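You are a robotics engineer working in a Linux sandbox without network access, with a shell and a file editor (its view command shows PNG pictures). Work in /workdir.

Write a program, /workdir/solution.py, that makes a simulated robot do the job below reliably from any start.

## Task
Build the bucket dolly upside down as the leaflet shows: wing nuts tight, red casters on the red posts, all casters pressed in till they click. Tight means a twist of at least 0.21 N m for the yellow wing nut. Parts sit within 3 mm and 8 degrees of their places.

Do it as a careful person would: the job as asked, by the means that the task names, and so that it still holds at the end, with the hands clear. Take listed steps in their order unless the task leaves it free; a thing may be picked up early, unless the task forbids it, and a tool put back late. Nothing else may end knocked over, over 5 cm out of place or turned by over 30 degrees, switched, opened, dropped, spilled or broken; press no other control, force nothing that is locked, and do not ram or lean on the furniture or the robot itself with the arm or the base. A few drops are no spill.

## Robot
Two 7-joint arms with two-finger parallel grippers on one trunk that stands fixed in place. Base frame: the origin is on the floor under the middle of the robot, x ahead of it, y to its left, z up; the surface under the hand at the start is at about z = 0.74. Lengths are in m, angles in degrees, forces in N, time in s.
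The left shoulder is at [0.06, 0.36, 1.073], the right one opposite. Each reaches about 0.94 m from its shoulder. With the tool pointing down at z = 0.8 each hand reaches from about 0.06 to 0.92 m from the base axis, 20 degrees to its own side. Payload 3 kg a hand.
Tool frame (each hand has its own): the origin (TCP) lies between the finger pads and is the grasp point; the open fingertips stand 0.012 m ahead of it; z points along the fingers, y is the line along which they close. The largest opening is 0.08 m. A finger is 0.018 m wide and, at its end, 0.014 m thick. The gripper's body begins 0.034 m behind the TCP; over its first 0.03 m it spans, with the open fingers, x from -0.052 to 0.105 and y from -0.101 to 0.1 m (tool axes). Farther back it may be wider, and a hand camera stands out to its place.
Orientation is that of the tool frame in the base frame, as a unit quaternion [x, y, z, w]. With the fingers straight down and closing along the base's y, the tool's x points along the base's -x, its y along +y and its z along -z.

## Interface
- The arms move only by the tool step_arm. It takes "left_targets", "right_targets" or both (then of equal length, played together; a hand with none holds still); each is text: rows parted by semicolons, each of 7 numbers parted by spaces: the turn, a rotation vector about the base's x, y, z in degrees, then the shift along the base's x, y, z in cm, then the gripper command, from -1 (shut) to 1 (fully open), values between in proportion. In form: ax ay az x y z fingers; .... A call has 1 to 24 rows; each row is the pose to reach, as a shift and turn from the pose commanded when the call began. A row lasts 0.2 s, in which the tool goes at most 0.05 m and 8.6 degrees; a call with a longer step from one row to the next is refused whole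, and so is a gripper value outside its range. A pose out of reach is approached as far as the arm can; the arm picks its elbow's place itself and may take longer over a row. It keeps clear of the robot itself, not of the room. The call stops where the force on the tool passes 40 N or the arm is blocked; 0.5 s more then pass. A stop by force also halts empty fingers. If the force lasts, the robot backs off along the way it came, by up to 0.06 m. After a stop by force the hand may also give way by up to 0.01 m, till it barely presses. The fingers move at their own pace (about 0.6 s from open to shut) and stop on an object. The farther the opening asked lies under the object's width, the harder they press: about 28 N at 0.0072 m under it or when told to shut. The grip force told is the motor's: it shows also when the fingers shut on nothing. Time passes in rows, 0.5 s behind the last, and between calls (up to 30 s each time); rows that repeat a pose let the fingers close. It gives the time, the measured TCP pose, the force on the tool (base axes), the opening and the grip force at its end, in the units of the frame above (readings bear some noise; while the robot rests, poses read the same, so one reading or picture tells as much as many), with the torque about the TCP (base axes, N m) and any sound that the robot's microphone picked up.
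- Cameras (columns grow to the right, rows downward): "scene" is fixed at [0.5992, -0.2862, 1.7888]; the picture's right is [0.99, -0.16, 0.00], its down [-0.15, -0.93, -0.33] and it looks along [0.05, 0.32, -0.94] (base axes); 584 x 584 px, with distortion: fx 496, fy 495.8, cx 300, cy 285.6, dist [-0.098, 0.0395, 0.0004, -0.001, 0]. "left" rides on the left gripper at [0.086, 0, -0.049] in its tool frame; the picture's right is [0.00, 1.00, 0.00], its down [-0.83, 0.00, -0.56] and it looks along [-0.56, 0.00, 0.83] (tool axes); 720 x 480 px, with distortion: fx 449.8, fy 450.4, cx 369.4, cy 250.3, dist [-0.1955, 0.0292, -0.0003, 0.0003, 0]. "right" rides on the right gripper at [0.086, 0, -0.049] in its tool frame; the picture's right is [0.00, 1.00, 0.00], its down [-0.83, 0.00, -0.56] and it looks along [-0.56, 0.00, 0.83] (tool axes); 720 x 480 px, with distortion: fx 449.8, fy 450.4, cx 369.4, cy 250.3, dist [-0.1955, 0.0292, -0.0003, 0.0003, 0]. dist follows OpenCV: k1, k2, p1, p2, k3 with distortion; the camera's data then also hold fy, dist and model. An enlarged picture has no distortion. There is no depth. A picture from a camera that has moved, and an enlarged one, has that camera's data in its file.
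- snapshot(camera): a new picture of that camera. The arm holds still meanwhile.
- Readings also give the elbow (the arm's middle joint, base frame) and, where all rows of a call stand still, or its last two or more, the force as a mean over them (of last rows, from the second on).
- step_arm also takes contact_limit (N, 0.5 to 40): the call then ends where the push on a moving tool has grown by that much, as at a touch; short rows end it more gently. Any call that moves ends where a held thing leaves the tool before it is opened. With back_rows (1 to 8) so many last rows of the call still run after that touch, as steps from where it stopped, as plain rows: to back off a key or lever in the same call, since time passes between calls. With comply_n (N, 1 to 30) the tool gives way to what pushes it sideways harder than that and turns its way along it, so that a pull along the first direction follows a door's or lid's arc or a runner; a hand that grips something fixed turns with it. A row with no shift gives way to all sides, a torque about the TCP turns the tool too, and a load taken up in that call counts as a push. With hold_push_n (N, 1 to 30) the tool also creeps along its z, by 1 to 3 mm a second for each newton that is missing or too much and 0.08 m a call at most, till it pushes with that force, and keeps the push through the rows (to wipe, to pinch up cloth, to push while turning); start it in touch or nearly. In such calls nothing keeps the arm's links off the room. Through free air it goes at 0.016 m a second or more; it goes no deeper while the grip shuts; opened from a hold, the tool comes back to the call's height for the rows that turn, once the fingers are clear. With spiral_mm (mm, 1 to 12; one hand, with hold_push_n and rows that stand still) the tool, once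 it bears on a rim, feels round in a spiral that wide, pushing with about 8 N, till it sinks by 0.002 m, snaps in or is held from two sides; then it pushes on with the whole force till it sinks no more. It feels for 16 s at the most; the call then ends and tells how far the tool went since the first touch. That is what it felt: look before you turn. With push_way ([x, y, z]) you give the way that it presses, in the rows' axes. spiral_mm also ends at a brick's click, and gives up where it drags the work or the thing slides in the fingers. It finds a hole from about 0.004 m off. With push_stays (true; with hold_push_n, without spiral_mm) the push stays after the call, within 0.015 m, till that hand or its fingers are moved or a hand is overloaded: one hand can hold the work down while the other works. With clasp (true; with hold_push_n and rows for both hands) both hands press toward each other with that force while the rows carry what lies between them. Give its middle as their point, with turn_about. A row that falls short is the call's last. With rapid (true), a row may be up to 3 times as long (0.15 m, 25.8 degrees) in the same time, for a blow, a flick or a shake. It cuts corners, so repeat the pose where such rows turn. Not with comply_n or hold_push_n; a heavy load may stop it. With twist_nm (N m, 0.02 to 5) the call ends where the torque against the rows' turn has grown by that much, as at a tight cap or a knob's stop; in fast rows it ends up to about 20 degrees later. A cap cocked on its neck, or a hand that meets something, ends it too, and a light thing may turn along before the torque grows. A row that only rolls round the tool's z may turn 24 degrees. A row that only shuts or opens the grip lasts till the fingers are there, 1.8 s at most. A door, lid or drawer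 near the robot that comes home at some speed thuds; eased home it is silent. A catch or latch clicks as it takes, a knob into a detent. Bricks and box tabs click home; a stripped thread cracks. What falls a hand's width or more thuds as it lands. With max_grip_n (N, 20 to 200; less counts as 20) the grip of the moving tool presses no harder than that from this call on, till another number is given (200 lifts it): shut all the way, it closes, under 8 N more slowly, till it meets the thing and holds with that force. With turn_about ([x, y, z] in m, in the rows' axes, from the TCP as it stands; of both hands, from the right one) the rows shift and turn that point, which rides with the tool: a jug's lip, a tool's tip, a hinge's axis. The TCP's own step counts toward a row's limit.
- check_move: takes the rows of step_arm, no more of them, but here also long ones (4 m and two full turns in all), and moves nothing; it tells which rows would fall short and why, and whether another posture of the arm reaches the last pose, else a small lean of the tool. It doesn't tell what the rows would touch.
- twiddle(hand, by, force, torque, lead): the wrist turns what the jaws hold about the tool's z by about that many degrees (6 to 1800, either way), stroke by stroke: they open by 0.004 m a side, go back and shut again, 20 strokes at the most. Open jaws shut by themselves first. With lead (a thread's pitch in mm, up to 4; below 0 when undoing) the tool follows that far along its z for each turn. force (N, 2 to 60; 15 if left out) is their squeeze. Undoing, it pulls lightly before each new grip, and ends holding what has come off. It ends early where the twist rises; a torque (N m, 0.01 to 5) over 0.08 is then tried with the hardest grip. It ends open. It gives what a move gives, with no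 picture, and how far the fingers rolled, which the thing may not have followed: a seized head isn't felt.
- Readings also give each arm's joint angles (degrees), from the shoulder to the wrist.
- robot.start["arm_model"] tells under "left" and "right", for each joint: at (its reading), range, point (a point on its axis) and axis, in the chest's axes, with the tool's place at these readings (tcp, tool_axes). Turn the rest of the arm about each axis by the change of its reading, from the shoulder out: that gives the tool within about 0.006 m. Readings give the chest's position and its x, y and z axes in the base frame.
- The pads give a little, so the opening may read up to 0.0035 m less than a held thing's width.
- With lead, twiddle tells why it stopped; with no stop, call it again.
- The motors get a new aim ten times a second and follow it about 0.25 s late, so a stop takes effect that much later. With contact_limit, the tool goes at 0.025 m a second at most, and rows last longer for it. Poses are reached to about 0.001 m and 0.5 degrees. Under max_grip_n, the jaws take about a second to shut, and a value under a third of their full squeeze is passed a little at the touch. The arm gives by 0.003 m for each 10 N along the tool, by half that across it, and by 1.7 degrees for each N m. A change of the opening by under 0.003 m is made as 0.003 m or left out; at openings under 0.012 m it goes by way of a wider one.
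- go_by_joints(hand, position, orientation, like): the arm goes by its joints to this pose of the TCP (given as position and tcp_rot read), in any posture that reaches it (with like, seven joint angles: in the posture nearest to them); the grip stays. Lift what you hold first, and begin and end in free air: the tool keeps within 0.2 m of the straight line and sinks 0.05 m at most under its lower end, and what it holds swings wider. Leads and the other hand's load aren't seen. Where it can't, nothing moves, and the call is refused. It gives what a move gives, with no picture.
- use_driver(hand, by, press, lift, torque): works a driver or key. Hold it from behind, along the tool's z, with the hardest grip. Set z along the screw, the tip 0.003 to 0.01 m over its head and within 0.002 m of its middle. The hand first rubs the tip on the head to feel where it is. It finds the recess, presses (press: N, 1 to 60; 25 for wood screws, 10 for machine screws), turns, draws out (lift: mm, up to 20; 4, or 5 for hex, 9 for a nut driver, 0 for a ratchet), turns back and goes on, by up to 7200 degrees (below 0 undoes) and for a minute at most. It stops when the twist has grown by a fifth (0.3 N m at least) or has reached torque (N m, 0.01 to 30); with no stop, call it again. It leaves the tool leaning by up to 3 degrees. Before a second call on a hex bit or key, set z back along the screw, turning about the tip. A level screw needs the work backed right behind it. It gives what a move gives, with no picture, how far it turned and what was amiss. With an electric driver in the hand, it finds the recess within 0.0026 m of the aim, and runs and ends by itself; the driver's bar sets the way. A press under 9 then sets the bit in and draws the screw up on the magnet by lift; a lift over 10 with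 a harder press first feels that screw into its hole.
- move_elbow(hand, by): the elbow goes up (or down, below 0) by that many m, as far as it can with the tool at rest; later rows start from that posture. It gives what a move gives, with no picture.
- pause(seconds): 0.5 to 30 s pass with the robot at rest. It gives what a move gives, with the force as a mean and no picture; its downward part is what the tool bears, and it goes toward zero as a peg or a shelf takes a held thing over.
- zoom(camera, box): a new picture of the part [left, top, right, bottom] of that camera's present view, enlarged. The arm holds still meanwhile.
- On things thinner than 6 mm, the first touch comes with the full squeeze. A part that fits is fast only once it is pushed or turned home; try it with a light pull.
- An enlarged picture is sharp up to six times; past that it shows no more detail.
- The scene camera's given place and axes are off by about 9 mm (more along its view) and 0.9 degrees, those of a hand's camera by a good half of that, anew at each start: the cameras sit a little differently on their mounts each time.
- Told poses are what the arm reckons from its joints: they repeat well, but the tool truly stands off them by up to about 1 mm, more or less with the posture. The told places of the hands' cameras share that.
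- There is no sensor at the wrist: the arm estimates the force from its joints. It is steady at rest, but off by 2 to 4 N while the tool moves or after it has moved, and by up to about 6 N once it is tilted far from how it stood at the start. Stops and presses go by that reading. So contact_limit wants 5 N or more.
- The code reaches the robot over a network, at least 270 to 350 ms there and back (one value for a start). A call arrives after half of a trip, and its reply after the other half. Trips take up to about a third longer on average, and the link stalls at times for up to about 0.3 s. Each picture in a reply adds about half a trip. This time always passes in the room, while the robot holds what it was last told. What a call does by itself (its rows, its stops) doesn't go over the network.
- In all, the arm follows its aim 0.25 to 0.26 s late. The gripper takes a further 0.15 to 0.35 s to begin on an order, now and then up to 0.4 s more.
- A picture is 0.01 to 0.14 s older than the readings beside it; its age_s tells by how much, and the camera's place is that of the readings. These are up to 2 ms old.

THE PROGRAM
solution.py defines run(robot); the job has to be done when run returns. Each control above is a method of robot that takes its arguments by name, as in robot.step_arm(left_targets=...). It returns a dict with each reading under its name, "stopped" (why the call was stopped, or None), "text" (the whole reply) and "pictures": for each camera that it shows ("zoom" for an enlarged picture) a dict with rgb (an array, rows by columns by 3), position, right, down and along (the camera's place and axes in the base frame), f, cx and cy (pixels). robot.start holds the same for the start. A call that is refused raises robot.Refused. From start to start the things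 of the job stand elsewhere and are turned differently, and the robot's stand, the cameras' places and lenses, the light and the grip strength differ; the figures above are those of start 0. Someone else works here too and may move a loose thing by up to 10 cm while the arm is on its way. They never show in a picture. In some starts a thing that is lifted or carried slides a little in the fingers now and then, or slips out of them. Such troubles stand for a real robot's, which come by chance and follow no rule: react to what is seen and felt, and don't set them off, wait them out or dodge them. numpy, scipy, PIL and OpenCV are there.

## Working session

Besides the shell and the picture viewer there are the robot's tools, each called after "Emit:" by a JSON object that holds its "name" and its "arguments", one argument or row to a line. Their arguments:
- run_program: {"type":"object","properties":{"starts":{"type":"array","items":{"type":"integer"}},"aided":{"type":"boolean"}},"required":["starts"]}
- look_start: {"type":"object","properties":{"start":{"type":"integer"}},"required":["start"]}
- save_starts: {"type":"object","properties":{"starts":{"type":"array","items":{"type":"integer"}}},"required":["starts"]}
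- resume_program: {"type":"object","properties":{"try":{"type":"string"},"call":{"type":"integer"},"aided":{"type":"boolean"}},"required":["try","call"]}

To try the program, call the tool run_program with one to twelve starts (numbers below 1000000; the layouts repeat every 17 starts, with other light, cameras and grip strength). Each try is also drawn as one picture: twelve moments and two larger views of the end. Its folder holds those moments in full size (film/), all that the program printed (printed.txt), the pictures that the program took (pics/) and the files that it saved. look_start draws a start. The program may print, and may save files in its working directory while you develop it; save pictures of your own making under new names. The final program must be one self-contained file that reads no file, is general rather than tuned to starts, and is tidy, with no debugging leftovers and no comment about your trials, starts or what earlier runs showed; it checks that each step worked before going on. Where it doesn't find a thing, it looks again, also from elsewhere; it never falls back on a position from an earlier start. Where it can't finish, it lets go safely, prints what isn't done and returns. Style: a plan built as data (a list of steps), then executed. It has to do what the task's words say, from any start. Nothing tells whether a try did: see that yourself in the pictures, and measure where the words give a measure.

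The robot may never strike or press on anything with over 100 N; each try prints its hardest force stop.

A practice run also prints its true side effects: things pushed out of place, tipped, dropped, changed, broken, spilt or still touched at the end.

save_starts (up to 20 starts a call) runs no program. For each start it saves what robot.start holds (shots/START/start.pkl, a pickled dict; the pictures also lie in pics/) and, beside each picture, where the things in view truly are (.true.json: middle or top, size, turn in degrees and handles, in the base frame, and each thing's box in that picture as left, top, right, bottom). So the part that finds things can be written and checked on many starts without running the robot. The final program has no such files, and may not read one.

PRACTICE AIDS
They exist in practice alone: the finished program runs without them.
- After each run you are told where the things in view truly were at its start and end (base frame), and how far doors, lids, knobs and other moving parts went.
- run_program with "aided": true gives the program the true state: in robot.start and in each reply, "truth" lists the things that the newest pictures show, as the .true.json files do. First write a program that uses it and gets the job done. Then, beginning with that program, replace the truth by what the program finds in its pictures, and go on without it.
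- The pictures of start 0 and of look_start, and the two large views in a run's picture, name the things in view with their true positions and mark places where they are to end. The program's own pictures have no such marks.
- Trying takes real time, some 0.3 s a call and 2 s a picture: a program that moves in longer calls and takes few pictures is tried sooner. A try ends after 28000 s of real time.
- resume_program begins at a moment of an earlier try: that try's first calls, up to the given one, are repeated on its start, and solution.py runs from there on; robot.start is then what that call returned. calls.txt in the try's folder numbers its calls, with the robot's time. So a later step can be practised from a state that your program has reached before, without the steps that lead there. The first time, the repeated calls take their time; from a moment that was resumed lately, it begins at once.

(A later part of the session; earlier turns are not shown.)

```bash
cd /workdir; for s in 200:540 200:583 201:561 203:537 205:491 205:500 206:499 207:506; do r=${s%:*}; n=${s#*:}; sed -n $((n-3)),$((n+1))p runs/031_start$r/log.txt | sed 's/the force on the tool passed its limit at 40 N (the readings are from after the//' | cut -c1-170; echo; done; grep -h -B1 "snap " runs/031_start20[0-3]/log.txt | grep -v "^--" | cut -c1-150 | sed 's/the force on the tool passed its limit at 40 N (the readings are from after the//' | head -40
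```

```text
    #482 step r 6 {}   p [0.5625, 0.0177, 0.8883] yaw 75.0 F [-3.0, -2.9, 14.8] Tz -0.11 w 0.0
    #483 step r 1 {}   p [0.5624, 0.0176, 0.8882] yaw 75.0 F [-2.9, -2.3, 18.0] Tz -0.11 w 0.0
    #484 step r 1 {}   p [0.5623, 0.0179, 0.888] yaw 75.0 F [-4.3, -2.8, 21.5] Tz -0.12 w 0.0
    #485 step r 1 {} stopped in row 1 (right hand):  snap p [0.5625, 0.0177, 0.8874] yaw 75.0 F [0.8, 1.4, 0.7] Tz -0.04 w 0.004
== press caster 2 in till it clicks [call 486, t 1096, real 2197, cpu 177]

    #525 step l 6 {}   p [0.6793, 0.1285, 0.8902] yaw -44.8 F [-4.7, 1.8, 15.4] Tz 0.15 w 0.0
    #526 step l 1 {}   p [0.6791, 0.1285, 0.8901] yaw -44.8 F [-3.2, 1.3, 18.3] Tz 0.11 w 0.0
    #527 step l 1 {}   p [0.6792, 0.1283, 0.89] yaw -44.8 F [-4.2, 1.6, 21.8] Tz 0.12 w 0.0
    #528 step l 1 {} stopped in row 1 (left hand):   snap p [0.6798, 0.1279, 0.8891] yaw -44.8 F [-0.7, 1.6, 3.2] Tz 0.09 w 0.01
== look the dolly over [call 529, t 1165, real 2357, cpu 186]

  pick red caster c0.1 w0/0 r (0.602,-0.233,0.889) lean 0@0 tw -2 bend 37 sl 251 part [599.2, -220.2, 815.8] yaw -79.7 tilt 0.1 [0s]
    #492 step r 6 {}   p [0.6025, -0.2326, 0.8889] yaw 60.0 F [-2.9, -2.2, 18.5] Tz 0.2 w 0.0
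    #493 step r 1 {}   p [0.6032, -0.2331, 0.8882] yaw 60.0 F [-1.2, -2.4, 20.7] Tz 0.18 w 0.0
    #494 step r 1 {} stopped in row 1 (right hand):  snap p [0.6031, -0.2326, 0.888] yaw 60.0 F [-2.6, -1.7, 5.9] Tz 0.06 w 0.0
== press caster 5 in till it clicks [call 495, t 1164, real 2415, cpu 243]

    #467 step r 6 {}   p [0.5719, -0.0061, 0.8883] yaw 59.9 F [-5.9, -2.3, 12.1] Tz 0.22 w 0.0
    #468 step r 1 {}   p [0.5721, -0.0058, 0.8883] yaw 59.9 F [-7.3, -3.2, 16.1] Tz 0.2 w 0.0
    #469 step r 1 {}   p [0.5721, -0.0055, 0.8882] yaw 59.9 F [-8.7, -4.1, 20.0] Tz 0.2 w 0.0
    #470 step r 1 {} stopped in row 1 (right hand):  snap p [0.5729, -0.0057, 0.8875] yaw 59.9 F [-2.5, -1.9, -0.5] Tz 0.05 w 0.0101
== press caster 4 in till it clicks [call 471, t 1114, real 2266, cpu 204]

  pick red caster c0.0 w0/0 r (0.536,-0.133,0.889) lean 0@0 tw 10 bend 35 sl 280 part [546.4, -125.4, 815.8] yaw -143.4 tilt 0.2 [0s]
    #433 step r 6 {}   p [0.5356, -0.1337, 0.8884] yaw 60.3 F [-7.4, -3.2, 18.4] Tz 0.4 w 0.0
    #434 step r 1 {}   p [0.5359, -0.1337, 0.8883] yaw 60.3 F [-8.0, -3.9, 20.7] Tz 0.4 w 0.0
    #435 step r 1 {} stopped in row 1 (right hand):  snap p [0.5366, -0.1338, 0.8876] yaw 60.2 F [-1.4, -0.3, 0.8] Tz 0.24 w 0.0
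== press caster 5 in till it clicks [call 436, t 1061, real 2533, cpu 148]

  pick grey caster c0.0 w0/0 r (0.685,-0.211,0.889) lean 0@0 tw -2 bend 45 sl 164 part [687.2, -197.6, 816.0] yaw -99.1 tilt 0.2 [0s]
    #441 step r 6 {}   p [0.6861, -0.2108, 0.8884] yaw 59.8 F [-5.3, -2.2, 13.5] Tz 0.37 w 0.0
    #442 step r 1 {}   p [0.6863, -0.211, 0.8882] yaw 59.7 F [-5.2, -3.2, 16.8] Tz 0.37 w 0.0004
    #443 step r 1 {} stopped in row 1 (right hand):  snap p [0.6868, -0.212, 0.8873] yaw 59.7 F [-2.6, -0.8, 1.4] Tz 0.14 w 0.0
== look the dolly over [call 444, t 1076, real 2568, cpu 151]

  pick red caster c0.0 w0/0 r (0.597,-0.039,0.889) lean 0@0 tw 16 bend 43 sl 181 part [608.7, -44.6, 815.9] yaw 153.9 tilt 0.2 [0s]
    #435 step r 6 {}   p [0.5976, -0.0379, 0.8893] yaw 60.0 F [-2.5, -1.8, 15.6] Tz 0.12 w 0.0
    #436 step r 1 {}   p [0.598, -0.0373, 0.8888] yaw 60.0 F [-5.6, -0.9, 19.4] Tz 0.11 w 0.0
    #437 step r 1 {} stopped in row 1 (right hand):  snap p [0.5985, -0.0373, 0.8883] yaw 60.0 F [-3.6, -1.6, 6.0] Tz 0.11 w 0.0
== press caster 4 in till it clicks [call 438, t 1042, real 2194, cpu 175]

    #454 step r 6 {}   p [0.6444, -0.0132, 0.891] yaw 44.9 F [-4.6, -0.3, 15.6] Tz 0.2 w 0.0
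    #455 step r 1 {}   p [0.6442, -0.0128, 0.8906] yaw 44.8 F [-4.1, -0.3, 18.2] Tz 0.17 w 0.0
    #456 step r 1 {}   p [0.6446, -0.0121, 0.8902] yaw 44.9 F [-5.2, -0.2, 20.1] Tz 0.11 w 0.0
    #457 step r 1 {} stopped in row 1 (right hand):  snap p [0.6456, -0.0117, 0.8897] yaw 44.8 F [-1.0, 0.6, 2.1] Tz 0.19 w 0.0102
== press caster 5 in till it clicks [call 458, t 1063, real 2237, cpu 158]

    #484 step r 1 {}   p [0.5623, 0.0179, 0.888] yaw 75.0 F [-4.3, -2.8, 21.5] Tz -0.12 w 0.0
    #485 step r 1 {} stopped in row 1 (right hand):  snap p [0.5625, 0.
    #492 step r 1 {}   p [0.652, -0.1359, 0.8882] yaw 75.0 F [-2.6, -1.5, 16.5] Tz -0.13 w 0.0003
    #493 step r 1 {}  snap p [0.6516, -0.1359, 0.8872] yaw 75.1 F [-3.0, -2.7, 19.6] Tz -0.16 w 0.0005
    #503 step r 1 {}   p [0.8085, -0.1094, 0.8877] yaw 75.0 F [-0.1, -2.3, 18.6] Tz 0.06 w 0.0003
    #504 step r 1 {}  snap p [0.8085, -0.1093, 0.887] yaw 75.0 F [-2.5, -2.9, 21.5] Tz 0.05 w 0.0005
    #517 step l 1 {}   p [0.8233, 0.0611, 0.8901] yaw -45.3 F [-3.1, 1.5, 21.9] Tz 0.03 w 0.0
    #518 step l 1 {}  snap p [0.8228, 0.0611, 0.889] yaw -45.3 F [-6.7, 2.1, 23.3] Tz 0.0 w 0.0
    #527 step l 1 {}   p [0.6792, 0.1283, 0.89] yaw -44.8 F [-4.2, 1.6, 21.8] Tz 0.12 w 0.0
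    #528 step l 1 {} stopped in row 1 (left hand):   snap p [0.6798, 0.
    #465 step r 1 {}   p [0.84, -0.1526, 0.8902] yaw 59.9 F [-6.6, -0.1, 20.5] Tz 0.05 w 0.0
    #466 step r 1 {}  snap p [0.8398, -0.1527, 0.8894] yaw 59.9 F [-7.1, -2.6, 23.8] Tz 0.13 w 0.0
    #475 step r 1 {}   p [0.7678, -0.0317, 0.8903] yaw 60.0 F [-4.6, -2.9, 18.1] Tz 0.13 w 0.0
    #476 step r 1 {}  snap p [0.7681, -0.0321, 0.8893] yaw 60.0 F [-6.6, -6.0, 20.9] Tz 0.11 w 0.0
    #484 step r 1 {}   p [0.6013, -0.0582, 0.8901] yaw 60.0 F [-6.1, -1.1, 21.6] Tz 0.28 w 0.0
    #485 step r 1 {}  snap p [0.6007, -0.0581, 0.8893] yaw 59.9 F [-5.3, -2.4, 21.5] Tz 0.18 w 0.0
    #493 step r 1 {}   p [0.6032, -0.2331, 0.8882] yaw 60.0 F [-1.2, -2.4, 20.7] Tz 0.18 w 0.0
    #494 step r 1 {} stopped in row 1 (right hand):  snap p [0.6031, -0
    #503 step r 1 {}   p [0.7347, -0.2825, 0.8889] yaw 60.0 F [-8.6, 0.2, 24.6] Tz 0.02 w 0.0004
    #504 step r 1 {}  snap p [0.7346, -0.2829, 0.8878] yaw 60.0 F [-10.7, -1.7, 26.3] Tz 0.12 w 0.0009
    #461 step r 1 {}   p [0.786, -0.0869, 0.8883] yaw 59.9 F [-1.8, -4.7, 18.2] Tz -0.06 w 0.0
    #462 step r 1 {}  snap p [0.7849, -0.0866, 0.888] yaw 59.9 F [-5.1, -5.1, 22.3] Tz -0.06 w 0.0
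    #472 step r 1 {}   p [0.6965, 0.0644, 0.8888] yaw 59.7 F [-6.0, -4.1, 20.2] Tz 0.0 w 0.0
    #473 step r 1 {}  snap p [0.6966, 0.0642, 0.888] yaw 59.9 F [-4.8, -4.7, 20.6] Tz -0.1 w 0.0
    #482 step r 1 {}   p [0.5525, 0.0225, 0.8887] yaw 60.3 F [-2.7, -4.9, 19.6] Tz 0.04 w 0.0
    #483 step r 1 {}  snap p [0.5521, 0.0227, 0.8879] yaw 60.3 F [-5.1, -5.8, 22.1] Tz 0.07 w 0.0
    #491 step r 1 {}   p [0.5369, -0.1342, 0.8885] yaw 60.4 F [-1.7, -2.2, 20.2] Tz 0.03 w 0.0
    #492 step r 1 {}  snap p [0.5364, -0.1344, 0.8878] yaw 60.4 F [-5.9, -2.9, 24.2] Tz -0.03 w 0.0
    #501 step r 1 {}   p [0.6761, -0.2021, 0.8889] yaw 59.8 F [0.2, -0.4, 18.1] Tz 0.06 w 0.0
    #502 step r 1 {}  snap p [0.6758, -0.2016, 0.888] yaw 59.8 F [-3.5, -1.6, 19.9] Tz 0.06 w 0.0
    #448 step r 1 {}   p [0.8166, -0.1267, 0.8877] yaw 59.9 F [-5.2, -4.2, 16.2] Tz 0.06 w 0.0
    #449 step r 1 {}  snap p [0.8157, -0.1259, 0.8873] yaw 59.9 F [-8.6, -4.4, 19.6] Tz 0.08 w 0.0
    #459 step r 1 {}   p [0.7403, 0.0114, 0.8879] yaw 59.9 F [-5.3, -3.0, 17.4] Tz 0.23 w 0.0
    #460 step r 1 {}  snap p [0.7394, 0.0118, 0.8875] yaw 59.9 F [-10.0, -3.3, 20.8] Tz 0.2 w 0.0
    #469 step r 1 {}   p [0.5721, -0.0055, 0.8882] yaw 59.9 F [-8.7, -4.1, 20.0] Tz 0.2 w 0.0
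    #470 step r 1 {} stopped in row 1 (right hand):  snap p [0.5729, -0
    #477 step r 1 {}   p [0.5556, -0.1702, 0.8884] yaw 59.9 F [-8.1, -1.9, 18.5] Tz 0.29 w 0.0
    #478 step r 1 {}  snap p [0.5551, -0.1702, 0.8875] yaw 59.9 F [-11.3, -3.1, 23.9] Tz 0.15 w 0.0
    #487 step r 1 {}   p [0.6977, -0.234, 0.8883] yaw 59.9 F [-8.6, -2.7, 19.4] Tz 0.16 w 0.0004
    #488 step r 1 {}  snap p [0.6975, -0.2342, 0.8876] yaw 59.9 F [-10.1, -3.3, 22.4] Tz 0.24 w 0.0004
```

Emit:
{"name": "run_program", "arguments": {
  "starts": [209,210,211,212,213,214,215,216,217,218,219,220]
}}

```text
start 209: the program did not end by itself; ended at 939 s after 384 calls; force stops 0; side effects: none; picture: runs/032_start209/film.png
truly, at the start (base frame, m): dolly base middle [0.727, -0.103, 0.773], turned -178.0 degrees; three-armed brace middle [0.807, 0.163, 0.755], turned -91.0 degrees; white caster socket middle [0.598, 0.219, 0.76], turned -91.0 degrees; white caster socket middle [0.753, 0.285, 0.756], turned -122.0 degrees; white caster socket middle [0.596, 0.119, 0.76], turned -91.0 degrees; white caster socket middle [0.669, 0.158, 0.76], turned -128.0 degrees; white caster socket middle [0.601, 0.263, 0.756], turned 96.0 degrees; yellow wing nut middle [0.703, 0.216, 0.753], turned -1.0 degrees; yellow wing nut middle [0.677, 0.287, 0.749], turned 36.0 degrees; yellow wing nut middle [0.701, 0.116, 0.753], turned -1.0 degrees; grey caster middle [0.602, -0.348, 0.791], turned -90.0 degrees; red caster middle [0.671, -0.428, 0.756], turned 84.0 degrees; grey caster middle [0.818, -0.412, 0.759], turned 59.0 degrees; grey caster middle [0.825, -0.336, 0.76], turned 165.0 degrees; red caster middle [0.904, -0.361, 0.759], turned 176.0 degrees; teal caster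 tray middle [0.73, -0.345, 0.757], turned -90.0 degrees
truly, at the end (base frame, m): dolly base middle [0.702, -0.107, 0.773], turned 173.0 degrees; three-armed brace middle [0.701, -0.108, 0.787], turned 173.0 degrees; white caster socket middle [0.825, -0.151, 0.798], turned -93.0 degrees; white caster socket middle [0.687, -0.228, 0.798], turned -121.0 degrees; white caster socket middle [0.637, 0.023, 0.798], turned -95.0 degrees; white caster socket middle [0.795, 0.005, 0.798], turned 129.0 degrees; white caster socket middle [0.571, -0.119, 0.798], turned 87.0 degrees; yellow wing nut middle [0.696, -0.152, 0.791], turned 169.0 degrees; yellow wing nut middle [0.657, -0.059, 0.791], turned -12.0 degrees; yellow wing nut middle [0.757, -0.071, 0.791], turned 68.0 degrees; grey caster middle [0.824, -0.162, 0.833], turned -97.0 degrees; red caster middle [0.671, -0.428, 0.756], turned 84.0 degrees; grey caster middle [0.818, -0.412, 0.759], turned 59.0 degrees; grey caster middle [0.678, -0.222, 0.833], turned 143.0 degrees; red caster middle [0.85, -0.533, 0.756], turned 150.0 degrees; teal caster tray middle [0.73, -0.345, 0.757], turned -90.0 degrees

start 210: the program ran to its end; ended at 1115 s after 494 calls; force stops 1, the hardest at 40 N; side effects: none; picture: runs/032_start210/film.png
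truly, at the start (base frame, m): dolly base middle [0.698, -0.057, 0.773], turned -82.0 degrees; three-armed brace middle [0.81, 0.22, 0.755], turned -90.0 degrees; white caster socket middle [0.73, 0.338, 0.756], turned 32.0 degrees; white caster socket middle [0.673, 0.317, 0.756], turned -164.0 degrees; white caster socket middle [0.6, 0.17, 0.76], turned -90.0 degrees; white caster socket middle [0.558, 0.25, 0.756], turned 46.0 degrees; white caster socket middle [0.561, 0.338, 0.756], turned 4.0 degrees; yellow wing nut middle [0.705, 0.27, 0.753], turned 0.0 degrees; yellow wing nut middle [0.705, 0.22, 0.753], turned 0.0 degrees; yellow wing nut middle [0.705, 0.17, 0.753], turned 0.0 degrees; grey caster middle [0.602, -0.298, 0.791], turned -90.0 degrees; red caster middle [0.666, -0.298, 0.791], turned -90.0 degrees; grey caster middle [0.736, -0.398, 0.756], turned 89.0 degrees; grey caster middle [0.797, -0.316, 0.76], turned 27.0 degrees; red caster middle [0.88, -0.313, 0.766], turned -52.0 degrees; teal caster tray middle [0.73, -0.295, 0.757], turned -90.0 degrees
truly, at the end (base frame, m): dolly base middle [0.679, -0.085, 0.773], turned -86.0 degrees; three-armed brace middle [0.659, -0.099, 0.787], turned 154.0 degrees; white caster socket middle [0.717, -0.211, 0.798], turned 45.0 degrees; white caster socket middle [0.801, -0.076, 0.798], turned 51.0 degrees; yellow wing nut middle [0.724, -0.082, 0.791], turned -108.0 degrees; yellow wing nut middle [0.634, -0.038, 0.791], turned -32.0 degrees; yellow wing nut middle [0.641, -0.138, 0.791], turned -38.0 degrees; grey caster middle [0.802, -0.087, 0.831], turned -85.0 degrees; red caster middle [0.553, -0.025, 0.831], turned -86.0 degrees; grey caster middle [0.708, -0.217, 0.831], turned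 -146.0 degrees; grey caster middle [0.688, 0.044, 0.831], turned -176.0 degrees; red caster middle [0.552, -0.173, 0.831], turned -176.0 degrees
The dolly is built.

start 211: the program ran to its end; ended at 1249 s after 518 calls; force stops 0; side effects: none; picture: runs/032_start211/film.png
truly, at the start (base frame, m): dolly base middle [0.775, -0.044, 0.773], turned 90.0 degrees; three-armed brace middle [0.86, 0.22, 0.755], turned -90.0 degrees; white caster socket middle [0.622, 0.336, 0.756], turned 159.0 degrees; white caster socket middle [0.65, 0.22, 0.76], turned -90.0 degrees; white caster socket middle [0.65, 0.17, 0.76], turned -90.0 degrees; white caster socket middle [0.7, 0.27, 0.76], turned -90.0 degrees; white caster socket middle [0.864, 0.327, 0.756], turned 179.0 degrees; yellow wing nut middle [0.763, 0.333, 0.749], turned -133.0 degrees; yellow wing nut middle [0.687, 0.336, 0.749], turned 60.0 degrees; yellow wing nut middle [0.755, 0.17, 0.753], turned 0.0 degrees; grey caster middle [0.654, -0.295, 0.791], turned -87.0 degrees; red caster middle [0.733, -0.378, 0.756], turned -147.0 degrees; grey caster middle [0.701, -0.275, 0.776], turned -42.0 degrees; grey caster middle [0.869, -0.271, 0.76], turned -164.0 degrees; red caster middle [0.93, -0.35, 0.768], turned 1.0 degrees; teal caster tray middle [0.782, -0.293, 0.757], turned -91.0 degrees
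truly, at the end (base frame, m): dolly base middle [0.691, -0.014, 0.773], turned 84.0 degrees; three-armed brace middle [0.713, -0.004, 0.787], turned -37.0 degrees; white caster socket middle [0.57, -0.002, 0.798], turned 149.0 degrees; white caster socket middle [0.65, -0.139, 0.798], turned -89.0 degrees; white caster socket middle [0.821, 0.052, 0.798], turned -81.0 degrees; white caster socket middle [0.805, -0.106, 0.798], turned 171.0 degrees; yellow wing nut middle [0.728, -0.069, 0.791], turned -165.0 degrees; yellow wing nut middle [0.738, 0.031, 0.791], turned 35.0 degrees; yellow wing nut middle [0.647, -0.01, 0.791], turned -44.0 degrees; grey caster middle [0.648, -0.15, 0.831], turned -95.0 degrees; red caster middle [0.811, 0.055, 0.831], turned 160.0 degrees; grey caster middle [0.681, 0.106, 0.831], turned -66.0 degrees; grey caster middle [0.56, 0.002, 0.831], turned 159.0 degrees; red caster middle [0.794, -0.108, 0.831], turned -170.0 degrees
stand the casters in the sockets, red on red: the grey caster doesn't go into its place
The dolly is built.

start 212: the program ran to its end; ended at 1310 s after 530 calls; force stops 2, the hardest at 40 N; side effects: none; picture: runs/032_start212/film.png
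truly, at the start (base frame, m): dolly base middle [0.806, 0.064, 0.773], turned -88.0 degrees; three-armed brace middle [0.86, 0.346, 0.755], turned -1.0 degrees; white caster socket middle [0.65, 0.37, 0.76], turned -90.0 degrees; white caster socket middle [0.65, 0.32, 0.76], turned -90.0 degrees; white caster socket middle [0.65, 0.27, 0.76], turned -90.0 degrees; white caster socket middle [0.686, 0.425, 0.756], turned -113.0 degrees; white caster socket middle [0.762, 0.318, 0.76], turned 20.0 degrees; yellow wing nut middle [0.754, 0.392, 0.753], turned -167.0 degrees; yellow wing nut middle [0.741, 0.433, 0.749], turned -57.0 degrees; yellow wing nut middle [0.755, 0.27, 0.753], turned 0.0 degrees; grey caster middle [0.652, -0.198, 0.791], turned -90.0 degrees; red caster middle [0.73, -0.212, 0.766], turned 111.0 degrees; grey caster middle [0.802, -0.267, 0.756], turned 57.0 degrees; grey caster middle [0.844, -0.198, 0.791], turned -90.0 degrees; red caster middle [0.851, -0.125, 0.759], turned -90.0 degrees; teal caster tray middle [0.78, -0.195, 0.757], turned -90.0 degrees
truly, at the end (base frame, m): dolly base middle [0.728, 0.099, 0.773], turned -94.0 degrees; three-armed brace middle [0.71, 0.113, 0.787], turned 27.0 degrees; white caster socket middle [0.85, 0.091, 0.798], turned -45.0 degrees; white caster socket middle [0.749, -0.03, 0.798], turned -114.0 degrees; yellow wing nut middle [0.773, 0.096, 0.791], turned 158.0 degrees; yellow wing nut middle [0.69, 0.152, 0.791], turned -95.0 degrees; yellow wing nut middle [0.683, 0.052, 0.791], turned 159.0 degrees; grey caster middle [0.748, -0.042, 0.831], turned -94.0 degrees; red caster middle [0.593, 0.021, 0.831], turned -139.0 degrees; grey caster middle [0.843, 0.1, 0.831], turned 132.0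 degrees; grey caster middle [0.756, 0.221, 0.831], turned -153.0 degrees; red caster middle [0.602, 0.181, 0.831], turned -153.0 degrees
tighten wing nut 2: stopped in row 3 (left hand): the force on the tool passed its limit at 40 N (the readings are from after the stop); the commanded pose is now the measured one
stand the casters in the sockets, red on red: the looks don't settle on a place for the grey caster
The dolly is built.

start 213: the program ran to its end; ended at 1174 s after 498 calls; force stops 0; side effects: none; picture: runs/032_start213/film.png
truly, at the start (base frame, m): dolly base middle [0.765, -0.087, 0.773], turned -92.0 degrees; three-armed brace middle [0.81, 0.17, 0.755], turned -90.0 degrees; white caster socket middle [0.586, 0.242, 0.76], turned -176.0 degrees; white caster socket middle [0.651, 0.287, 0.756], turned 57.0 degrees; white caster socket middle [0.6, 0.12, 0.76], turned -90.0 degrees; white caster socket middle [0.774, 0.284, 0.756], turned 160.0 degrees; white caster socket middle [0.633, 0.18, 0.76], turned 34.0 degrees; yellow wing nut middle [0.679, 0.219, 0.753], turned -86.0 degrees; yellow wing nut middle [0.698, 0.18, 0.753], turned 2.0 degrees; yellow wing nut middle [0.705, 0.12, 0.753], turned 0.0 degrees; grey caster middle [0.602, -0.348, 0.791], turned -90.0 degrees; red caster middle [0.669, -0.423, 0.755], turned -117.0 degrees; grey caster middle [0.774, -0.356, 0.759], turned 16.0 degrees; grey caster middle [0.863, -0.411, 0.763], turned 70.0 degrees; red caster middle [0.881, -0.316, 0.766], turned 38.0 degrees; teal caster tray middle [0.73, -0.345, 0.757], turned -90.0 degrees
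truly, at the end (base frame, m): dolly base middle [0.7, -0.114, 0.773], turned -95.0 degrees; three-armed brace middle [0.702, -0.114, 0.787], turned -95.0 degrees; white caster socket middle [0.821, -0.124, 0.798], turned 179.0 degrees; white caster socket middle [0.718, -0.244, 0.798], turned 51.0 degrees; yellow wing nut middle [0.745, -0.117, 0.791], turned 13.0 degrees; yellow wing nut middle [0.662, -0.06, 0.791], turned -32.0 degrees; yellow wing nut middle [0.654, -0.16, 0.791], turned -28.0 degrees; grey caster middle [0.821, -0.135, 0.831], turned -95.0 degrees; red caster middle [0.561, -0.184, 0.831], turned -170.0 degrees; grey caster middle [0.711, -0.236, 0.831], turned 131.0 degrees; grey caster middle [0.732, 0.02, 0.831], turned 131.0 degrees; red caster middle [0.576, -0.031, 0.831], turned -140.0 degrees
bring far parts nearer: the part is no longer there
bring far parts nearer: the part is no longer there
The dolly is built.

start 214: the program ran to its end; ended at 1120 s after 491 calls; force stops 0; side effects: none; picture: runs/032_start214/film.png
truly, at the start (base frame, m): dolly base middle [0.739, -0.143, 0.773], turned -90.0 degrees; three-armed brace middle [0.81, 0.12, 0.755], turned -90.0 degrees; white caster socket middle [0.787, 0.235, 0.756], turned -116.0 degrees; white caster socket middle [0.6, 0.12, 0.76], turned -90.0 degrees; white caster socket middle [0.6, 0.07, 0.76], turned -90.0 degrees; white caster socket middle [0.683, 0.185, 0.76], turned -52.0 degrees; white caster socket middle [0.583, 0.216, 0.756], turned 116.0 degrees; yellow wing nut middle [0.684, 0.238, 0.749], turned -140.0 degrees; yellow wing nut middle [0.705, 0.12, 0.753], turned 0.0 degrees; yellow wing nut middle [0.705, 0.07, 0.753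], turned 0.0 degrees; grey caster middle [0.602, -0.398, 0.791], turned -90.0 degrees; red caster middle [0.665, -0.434, 0.76], turned -135.0 degrees; grey caster middle [0.811, -0.479, 0.756], turned -102.0 degrees; grey caster middle [0.815, -0.364, 0.763], turned 160.0 degrees; red caster middle [0.918, -0.422, 0.758], turned -136.0 degrees; grey socket tray middle [0.73, 0.12, 0.748], turned -90.0 degrees
truly, at the end (base frame, m): dolly base middle [0.718, -0.153, 0.773], turned -99.0 degrees; three-armed brace middle [0.697, -0.163, 0.787], turned 141.0 degrees; white caster socket middle [0.728, -0.284, 0.798], turned -112.0 degrees; yellow wing nut middle [0.669, -0.196, 0.791], turned -105.0 degrees; yellow wing nut middle [0.684, -0.097, 0.791], turned -31.0 degrees; yellow wing nut middle [0.763, -0.16, 0.791], turned -36.0 degrees; grey caster middle [0.767, -0.041, 0.831], turned -84.0 degrees; red caster middle [0.576, -0.217, 0.831], turned -157.0 degrees; grey caster middle [0.717, -0.283, 0.831], turned 172.0 degrees; grey caster middle [0.828, -0.172, 0.831], turned -174.0 degrees; red caster middle [0.599, -0.057, 0.831], turned -173.0 degrees
The dolly is built.

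start 215: the program ran to its end; ended at 1216 s after 501 calls; force stops 0; side effects: none; picture: runs/032_start215/film.png
truly, at the start (base frame, m): dolly base middle [0.661, -0.097, 0.773], turned -179.0 degrees; three-armed brace middle [0.81, 0.17, 0.755], turned -90.0 degrees; white caster socket middle [0.87, 0.286, 0.756], turned 50.0 degrees; white caster socket middle [0.651, 0.219, 0.76], turned -151.0 degrees; white caster socket middle [0.6, 0.12, 0.76], turned -90.0 degrees; white caster socket middle [0.751, 0.274, 0.756], turned 1.0 degrees; white caster socket middle [0.561, 0.209, 0.756], turned -89.0 degrees; yellow wing nut middle [0.7, 0.28, 0.749], turned 107.0 degrees; yellow wing nut middle [0.581, 0.285, 0.749], turned 26.0 degrees; yellow wing nut middle [0.705, 0.12, 0.753], turned 0.0 degrees; grey caster middle [0.595, -0.354, 0.791], turned -88.0 degrees; red caster middle [0.675, -0.325, 0.76], turned -174.0 degrees; grey caster middle [0.746, -0.436, 0.756], turned -147.0 degrees; grey caster middle [0.822, -0.374, 0.759], turned 70.0 degrees; red caster middle [0.893, -0.399, 0.756], turned 118.0 degrees; grey socket tray middle [0.73, 0.17, 0.748], turned -90.0 degrees
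truly, at the end (base frame, m): dolly base middle [0.673, -0.089, 0.773], turned 174.0 degrees; three-armed brace middle [0.673, -0.091, 0.787], turned 174.0 degrees; white caster socket middle [0.798, -0.13, 0.798], turned -26.0 degrees; white caster socket middle [0.661, -0.21, 0.798], turned 114.0 degrees; white caster socket middle [0.764, 0.025, 0.798], turned -6.0 degrees; yellow wing nut middle [0.727, -0.052, 0.791], turned 74.0 degrees; yellow wing nut middle [0.627, -0.042, 0.791], turned 4.0 degrees; yellow wing nut middle [0.668, -0.134, 0.791], turned -33.0 degrees; grey caster middle [0.797, -0.141, 0.831], turned -95.0 degrees; red caster middle [0.753, 0.026, 0.831], turned 174.0 degrees; grey caster middle [0.651, -0.215, 0.831], turned -156.0 degrees; grey caster middle [0.532, -0.11, 0.831], turned -155.0 degrees; red caster middle [0.597, 0.033, 0.831], turned -140.0 degrees
stand the casters in the sockets, red on red: the red caster isn't where it was
The dolly is built.

start 216: the program ran to its end; ended at 1141 s after 494 calls; force stops 0; side effects: none; picture: runs/032_start216/film.png
truly, at the start (base frame, m): dolly base middle [0.742, -0.144, 0.773], turned -88.0 degrees; three-armed brace middle [0.825, 0.104, 0.755], turned -85.0 degrees; white caster socket middle [0.559, 0.178, 0.756], turned 127.0 degrees; white caster socket middle [0.83, 0.237, 0.756], turned 148.0 degrees; white caster socket middle [0.6, 0.07, 0.76], turned -90.0 degrees; white caster socket middle [0.615, 0.235, 0.756], turned 109.0 degrees; white caster socket middle [0.62, 0.137, 0.76], turned 39.0 degrees; yellow wing nut middle [0.731, 0.119, 0.753], turned -13.0 degrees; yellow wing nut middle [0.558, 0.109, 0.749], turned -96.0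 degrees; yellow wing nut middle [0.705, 0.07, 0.753], turned 0.0 degrees; grey caster middle [0.598, -0.392, 0.791], turned -90.0 degrees; red caster middle [0.754, -0.363, 0.762], turned 160.0 degrees; grey caster middle [0.822, -0.494, 0.756], turned -177.0 degrees; grey caster middle [0.903, -0.45, 0.76], turned 170.0 degrees; red caster middle [0.856, -0.347, 0.762], turned 81.0 degrees; grey socket tray middle [0.73, 0.12, 0.748], turned -90.0 degrees
truly, at the end (base frame, m): dolly base middle [0.712, -0.162, 0.773], turned -93.0 degrees; three-armed brace middle [0.691, -0.173, 0.787], turned 147.0 degrees; white caster socket middle [0.734, -0.292, 0.798], turned 151.0 degrees; yellow wing nut middle [0.673, -0.11, 0.791], turned -38.0 degrees; yellow wing nut middle [0.757, -0.164, 0.791], turned -130.0 degrees; yellow wing nut middle [0.668, -0.21, 0.791], turned 14.0 degrees; grey caster middle [0.834, -0.18, 0.831], turned -93.0 degrees; red caster middle [0.575, -0.237, 0.831], turned -168.0 degrees; grey caster middle [0.725, -0.286, 0.831], turned 147.0 degrees; grey caster middle [0.737, -0.035, 0.831], turned 177.0 degrees; red caster middle [0.584, -0.079, 0.831], turned -168.0 degrees
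The dolly is built.

start 217: the program ran to its end; ended at 1052 s after 467 calls; force stops 1, the hardest at 40 N; side effects: none; picture: runs/032_start217/film.png
truly, at the start (base frame, m): dolly base middle [0.788, -0.074, 0.773], turned 90.0 degrees; three-armed brace middle [0.81, 0.22, 0.755], turned -90.0 degrees; white caster socket middle [0.584, 0.21, 0.76], turned 86.0 degrees; white caster socket middle [0.732, 0.315, 0.756], turned 127.0 degrees; white caster socket middle [0.6, 0.17, 0.76], turned -90.0 degrees; white caster socket middle [0.653, 0.316, 0.756], turned 136.0 degrees; white caster socket middle [0.68, 0.228, 0.76], turned 133.0 degrees; yellow wing nut middle [0.778, 0.317, 0.749], turned 170.0 degrees; yellow wing nut middle [0.604, 0.323, 0.749], turned -115.0 degrees; yellow wing nut middle [0.705, 0.17, 0.753], turned 0.0 degrees; grey caster middle [0.602, -0.298, 0.791], turned -90.0 degrees; red caster middle [0.664, -0.37, 0.757], turned 68.0 degrees; grey caster middle [0.755, -0.389, 0.758], turned 170.0 degrees; grey caster middle [0.799, -0.289, 0.791], turned 164.0 degrees; red caster middle [0.858, -0.298, 0.791], turned -90.0 degrees; teal caster tray middle [0.73, -0.295, 0.757], turned -90.0 degrees
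truly, at the end (base frame, m): dolly base middle [0.683, -0.02, 0.773], turned 81.0 degrees; three-armed brace middle [0.68, -0.021, 0.787], turned 81.0 degrees; white caster socket middle [0.635, -0.143, 0.798], turned 90.0 degrees; white caster socket middle [0.791, -0.117, 0.798], turned -2.0 degrees; white caster socket middle [0.816, 0.04, 0.798], turned 171.0 degrees; white caster socket middle [0.562, -0.002, 0.798], turned 136.0 degrees; yellow wing nut middle [0.717, -0.076, 0.791], turned 119.0 degrees; yellow wing nut middle [0.638, -0.014, 0.791], turned -142.0 degrees; yellow wing nut middle [0.732, 0.023, 0.791], turned -56.0 degrees; grey caster middle [0.675, 0.1, 0.831], turned -84.0 degrees; red caster middle [0.805, 0.044, 0.831], turned 157.0 degrees; grey caster middle [0.551, -0.003, 0.831], turned -174.0 degrees; grey caster middle [0.624, -0.141, 0.831], turned 171.0 degrees; red caster middle [0.793, -0.128, 0.831], turned -82.0 degrees
The dolly is built.

start 218: the program did not end by itself; ended at 893 s after 361 calls; force stops 0; side effects: none; picture: runs/032_start218/film.png
truly, at the start (base frame, m): dolly base middle [0.814, -0.093, 0.773], turned -91.0 degrees; three-armed brace middle [0.86, 0.17, 0.755], turned -90.0 degrees; white caster socket middle [0.737, 0.265, 0.756], turned 149.0 degrees; white caster socket middle [0.65, 0.17, 0.76], turned -90.0 degrees; white caster socket middle [0.65, 0.12, 0.76], turned -90.0 degrees; white caster socket middle [0.693, 0.156, 0.76], turned 179.0 degrees; white caster socket middle [0.797, 0.264, 0.756], turned -140.0 degrees; yellow wing nut middle [0.657, 0.289, 0.749], turned 57.0 degrees; yellow wing nut middle [0.755, 0.17, 0.753], turned 0.0 degrees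; yellow wing nut middle [0.755, 0.12, 0.753], turned 0.0 degrees; grey caster middle [0.652, -0.348, 0.791], turned -90.0 degrees; red caster middle [0.813, -0.378, 0.77], turned 5.0 degrees; grey caster middle [0.815, -0.414, 0.759], turned 70.0 degrees; grey caster middle [0.946, -0.269, 0.755], turned 26.0 degrees; red caster middle [0.846, -0.303, 0.766], turned -154.0 degrees; teal caster tray middle [0.78, -0.345, 0.757], turned -90.0 degrees
truly, at the end (base frame, m): dolly base middle [0.721, -0.146, 0.773], turned -98.0 degrees; three-armed brace middle [0.723, -0.146, 0.787], turned -98.0 degrees; white caster socket middle [0.731, -0.277, 0.798], turned 155.0 degrees; white caster socket middle [0.842, -0.164, 0.798], turned -84.0 degrees; white caster socket middle [0.767, -0.023, 0.798], turned 172.0 degrees; white caster socket middle [0.611, -0.05, 0.798], turned -151.0 degrees; yellow wing nut middle [0.766, -0.152, 0.791], turned -73.0 degrees; yellow wing nut middle [0.686, -0.09, 0.791], turned -45.0 degrees; yellow wing nut middle [0.672, -0.19, 0.791], turned 120.0 degrees; grey caster middle [0.766, -0.033, 0.833], turned -98.0 degrees; red caster middle [0.813, -0.378, 0.77], turned 5.0 degrees; grey caster middle [0.815, -0.414, 0.759], turned 69.0 degrees; grey caster middle [0.946, -0.269, 0.755], turned 26.0 degrees; red caster middle [0.601, -0.046, 0.833], turned 158.0 degrees; teal caster tray middle [0.78, -0.345, 0.757], turned -90.0 degrees; grey socket tray middle [0.78, 0.17, 0.748], turned -90.0 degrees

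start 219: the program ran to its end; ended at 1146 s after 456 calls; force stops 1, the hardest at 40 N; side effects: none; picture: runs/032_start219/film.png
truly, at the start (base frame, m): dolly base middle [0.748, -0.021, 0.773], turned -89.0 degrees; three-armed brace middle [0.81, 0.27, 0.755], turned -90.0 degrees; white caster socket middle [0.647, 0.368, 0.756], turned 34.0 degrees; white caster socket middle [0.572, 0.369, 0.756], turned -8.0 degrees; white caster socket middle [0.6, 0.22, 0.76], turned -90.0 degrees; white caster socket middle [0.657, 0.301, 0.76], turned -25.0 degrees; white caster socket middle [0.718, 0.389, 0.756], turned -107.0 degrees; yellow wing nut middle [0.799, 0.385, 0.749], turned -104.0 degrees; yellow wing nut middle [0.72, 0.301, 0.753], turned -30.0 degrees; yellow wing nut middle [0.705, 0.22, 0.753], turned 0.0 degrees; grey caster middle [0.602, -0.248, 0.791], turned -90.0 degrees; red caster middle [0.666, -0.248, 0.791], turned -90.0 degrees; grey caster middle [0.755, -0.329, 0.755], turned -41.0 degrees; grey caster middle [0.794, -0.248, 0.791], turned -90.0 degrees; red caster middle [0.899, -0.298, 0.763], turned 154.0 degrees; grey socket tray middle [0.73, 0.27, 0.748], turned -90.0 degrees
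truly, at the end (base frame, m): dolly base middle [0.671, -0.056, 0.773], turned -96.0 degrees; three-armed brace middle [0.673, -0.056, 0.787], turned -97.0 degrees; white caster socket middle [0.686, -0.187, 0.798], turned 29.0 degrees; white caster socket middle [0.792, -0.069, 0.798], turned 48.0 degrees; yellow wing nut middle [0.624, -0.101, 0.791], turned 30.0 degrees; yellow wing nut middle [0.716, -0.061, 0.791], turned -61.0 degrees; yellow wing nut middle [0.635, -0.001, 0.791], turned -45.0 degrees; grey caster middle [0.713, 0.058, 0.831], turned -96.0 degrees; red caster middle [0.557, 0.026, 0.831], turned -96.0 degrees; grey caster middle [0.674, -0.185, 0.831], turned 174.0 degrees; grey caster middle [0.791, -0.08, 0.831], turned -96.0 degrees; red caster middle [0.548, -0.129, 0.831], turned -50.0 degrees
set the wing nuts on the studs: the nut isn't in the fingers as meant
The dolly is built.

start 220: the program ran to its end; ended at 1130 s after 481 calls; force stops 2, the hardest at 40 N; side effects: none; picture: runs/032_start220/film.png
truly, at the start (base frame, m): dolly base middle [0.754, -0.058, 0.773], turned -90.0 degrees; three-armed brace middle [0.809, 0.22, 0.755], turned -90.0 degrees; white caster socket middle [0.83, 0.337, 0.756], turned -1.0 degrees; white caster socket middle [0.6, 0.22, 0.76], turned -90.0 degrees; white caster socket middle [0.6, 0.17, 0.76], turned -90.0 degrees; white caster socket middle [0.629, 0.273, 0.76], turned -23.0 degrees; white caster socket middle [0.585, 0.283, 0.76], turned -102.0 degrees; yellow wing nut middle [0.72, 0.29, 0.753], turned -48.0 degrees; yellow wing nut middle [0.641, 0.317, 0.749], turned -14.0 degrees; yellow wing nut middle [0.705, 0.17, 0.753], turned 0.0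 degrees; grey caster middle [0.602, -0.298, 0.791], turned -90.0 degrees; red caster middle [0.693, -0.288, 0.76], turned 159.0 degrees; grey caster middle [0.676, -0.381, 0.756], turned -19.0 degrees; grey caster middle [0.794, -0.298, 0.791], turned -90.0 degrees; red caster middle [0.876, -0.271, 0.766], turned -177.0 degrees; grey socket tray middle [0.73, 0.22, 0.748], turned -90.0 degrees
truly, at the end (base frame, m): dolly base middle [0.688, -0.098, 0.773], turned -99.0 degrees; three-armed brace middle [0.69, -0.099, 0.787], turned -100.0 degrees; white caster socket middle [0.555, -0.157, 0.798], turned -8.0 degrees; yellow wing nut middle [0.638, -0.141, 0.791], turned -78.0 degrees; yellow wing nut middle [0.732, -0.106, 0.791], turned -63.0 degrees; yellow wing nut middle [0.655, -0.042, 0.791], turned -32.0 degrees; grey caster middle [0.81, -0.129, 0.831], turned -84.0 degrees; red caster middle [0.571, 0.005, 0.831], turned 156.0 degrees; grey caster middle [0.685, -0.234, 0.831], turned -159.0 degrees; grey caster middle [0.739, 0.013, 0.831], turned -84.0 degrees; red caster middle [0.546, -0.163, 0.831], turned -144.0 degrees
The dolly is built.
```

```bash
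cd /workdir; for s in 209 218; do echo "--- $s"; ls -la --time-style=full-iso runs/032_start$s | head -12; tail -12 runs/032_start$s/log.txt | cut -c1-220; tail -3 runs/032_start$s/calls.txt; cat runs/032_start$s/printed.txt | tail; done; free -m; cat /sys/fs/cgroup/memory.max /sys/fs/cgroup/memory.peak /sys/fs/cgroup/memory.events 2>/dev/null; dmesg 2>/dev/null | tail -5; df -h /workdir | tail -1
```

```text
--- 209
total 1692
drwxr-xr-x  7 agent agent    4096 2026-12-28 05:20:00.349910128 +0000 .
drwxr-xr-x 88 agent agent    4096 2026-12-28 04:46:11.638001235 +0000 ..
-rw-r--r--  1 agent agent    7954 1970-01-01 00:00:00.000000000 +0000 calls.txt
drwxr-xr-x  2 agent agent    4096 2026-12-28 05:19:59.725910156 +0000 film
-rw-r--r--  1 agent agent 1517264 1970-01-01 00:00:00.000000000 +0000 film.png
drwxr-xr-x  2 agent agent    4096 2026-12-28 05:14:48.261924143 +0000 held
-rw-r--r--  1 agent agent   35682 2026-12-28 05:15:37.053921952 +0000 log.txt
drwxr-xr-x  2 agent agent    4096 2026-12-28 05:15:11.105923118 +0000 ov
drwxr-xr-x  2 agent agent    4096 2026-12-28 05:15:09.193637912 +0000 pics
-rw-r--r--  1 agent agent       0 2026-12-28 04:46:11.630001236 +0000 printed.txt
-rw-r--r--  1 agent agent  131322 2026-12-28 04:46:11.085407186 +0000 solution.py
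  place caster 1 c5.9 r (0.675,-0.223,0.853) lean 50@53 tw -90 bend 33 sl 218 t0 [0s]
    #379 snapshot {'camera': 'right'}
  held q 0.88 turn [0.3, 0.1, 0.2] shift [-0.3, -0.1, -0.3]  joints [-15.0, 25.0, 27.0, 120.0, 90.0, 24.0, -129.0]
  review base:0.73 socket t:0.65 | base [702.9, -93.8, 739.3] yaw 173.3 tilt 0.0 [2s]
  pin True [702.8, -93.7, 739.3] yaw 173.3 tilt 0.0
    #381 step r 6 {'contact_limit': 8.0}   p [0.675, -0.2222, 0.8552] yaw 53.7 F [-1.8, 1.5, 3.4] Tz -0.02 w 0.049
    #384 snapshot {'camera': 'right'}
  review base:0.65 socket t:0.53 grey cas:0.89 | base [702.8, -93.5, 739.8] yaw 173.2 tilt 0.0 [2s]
  seen grey caster q 0.89 [687.1, -227.3, 815.7] yaw 143.6 tilt 0.3  hand yaw 53.7
  sits caster 1 True [-0.2, -0.3, 0.9] yaw -29.7 tilt 0.2
== stand the casters in the sockets, red on red [call 384, t 939, real 1738, cpu 134]
  pick red caster c14.4 w50/56 r (0.860,-0.516,0.758) lean 10@-61 tw -80 bend 56 sl 5 part [853.1, -553.6, 754.0] yaw 150.1 tilt 90.3 [13s]
382 936.9 s step_arm
383 938.6 s step_arm
384 939.0 s snapshot
--- 218
total 1656
drwxr-xr-x  7 agent agent    4096 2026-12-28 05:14:53.185923922 +0000 .
drwxr-xr-x 88 agent agent    4096 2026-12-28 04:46:11.638001235 +0000 ..
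-rw-r--r--  1 agent agent    7472 1970-01-01 00:00:00.000000000 +0000 calls.txt
drwxr-xr-x  2 agent agent    4096 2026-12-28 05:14:53.153923924 +0000 film
-rw-r--r--  1 agent agent 1481541 1970-01-01 00:00:00.000000000 +0000 film.png
drwxr-xr-x  2 agent agent    4096 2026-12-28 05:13:04.717928794 +0000 held
-rw-r--r--  1 agent agent   36317 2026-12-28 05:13:31.565927588 +0000 log.txt
drwxr-xr-x  2 agent agent    4096 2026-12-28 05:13:31.557927588 +0000 ov
drwxr-xr-x  2 agent agent    4096 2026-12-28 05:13:29.820274671 +0000 pics
-rw-r--r--  1 agent agent       0 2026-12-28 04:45:18.818003607 +0000 printed.txt
-rw-r--r--  1 agent agent  131322 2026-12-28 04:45:18.044534803 +0000 solution.py
  grasped w 0.0493 f 32.4 joints [38.0, 64.0, 6.0, 64.0, -34.0, 71.0, -47.0]
  place caster 3 c7.1 r (0.598,-0.049,0.852) lean 60@67 tw -104 bend 42 sl 233 t0 [0s]
    #355 snapshot {'camera': 'right'}
  held q 0.89 turn [0.3, -0.3, -0.0] shift [0.1, -0.1, -0.2]  joints [-43.0, 63.0, 66.0, 134.0, -9.0, -14.0, -66.0]
  review base:0.84 socket t:0.69 | base [707.9, -144.2, 738.7] yaw -97.7 tilt 0.0 [1s]
  pin True [708.4, -144.1, 738.7] yaw -97.7 tilt 0.0
    #358 step r 6 {'contact_limit': 8.0}   p [0.5974, -0.0486, 0.8541] yaw 67.3 F [2.8, 0.1, 3.2] Tz 0.23 w 0.0493
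    #361 snapshot {'camera': 'right'}
  review base:0.70 socket t:0.70 red cast:0.85 | base [708.4, -142.7, 738.7] yaw -98.1 tilt 0.0 [1s]
  seen red caster q 0.85 [611.6, -48.8, 815.3] yaw 156.9 tilt 0.0  hand yaw 67.4
  sits caster 3 True [0.1, 0.1, 1.5] yaw -105.0 tilt 0.0
== stand the casters in the sockets, red on red [call 361, t 892, real 1692, cpu 126]
359 890.7 s step_arm
360 892.5 s step_arm
361 892.9 s snapshot
               total        used        free      shared  buff/cache   available
Mem:            3984         356        3565          13         295        3628
Swap:              0           0           0
/dev/vda        252G  5.0G   77G   7% /
```

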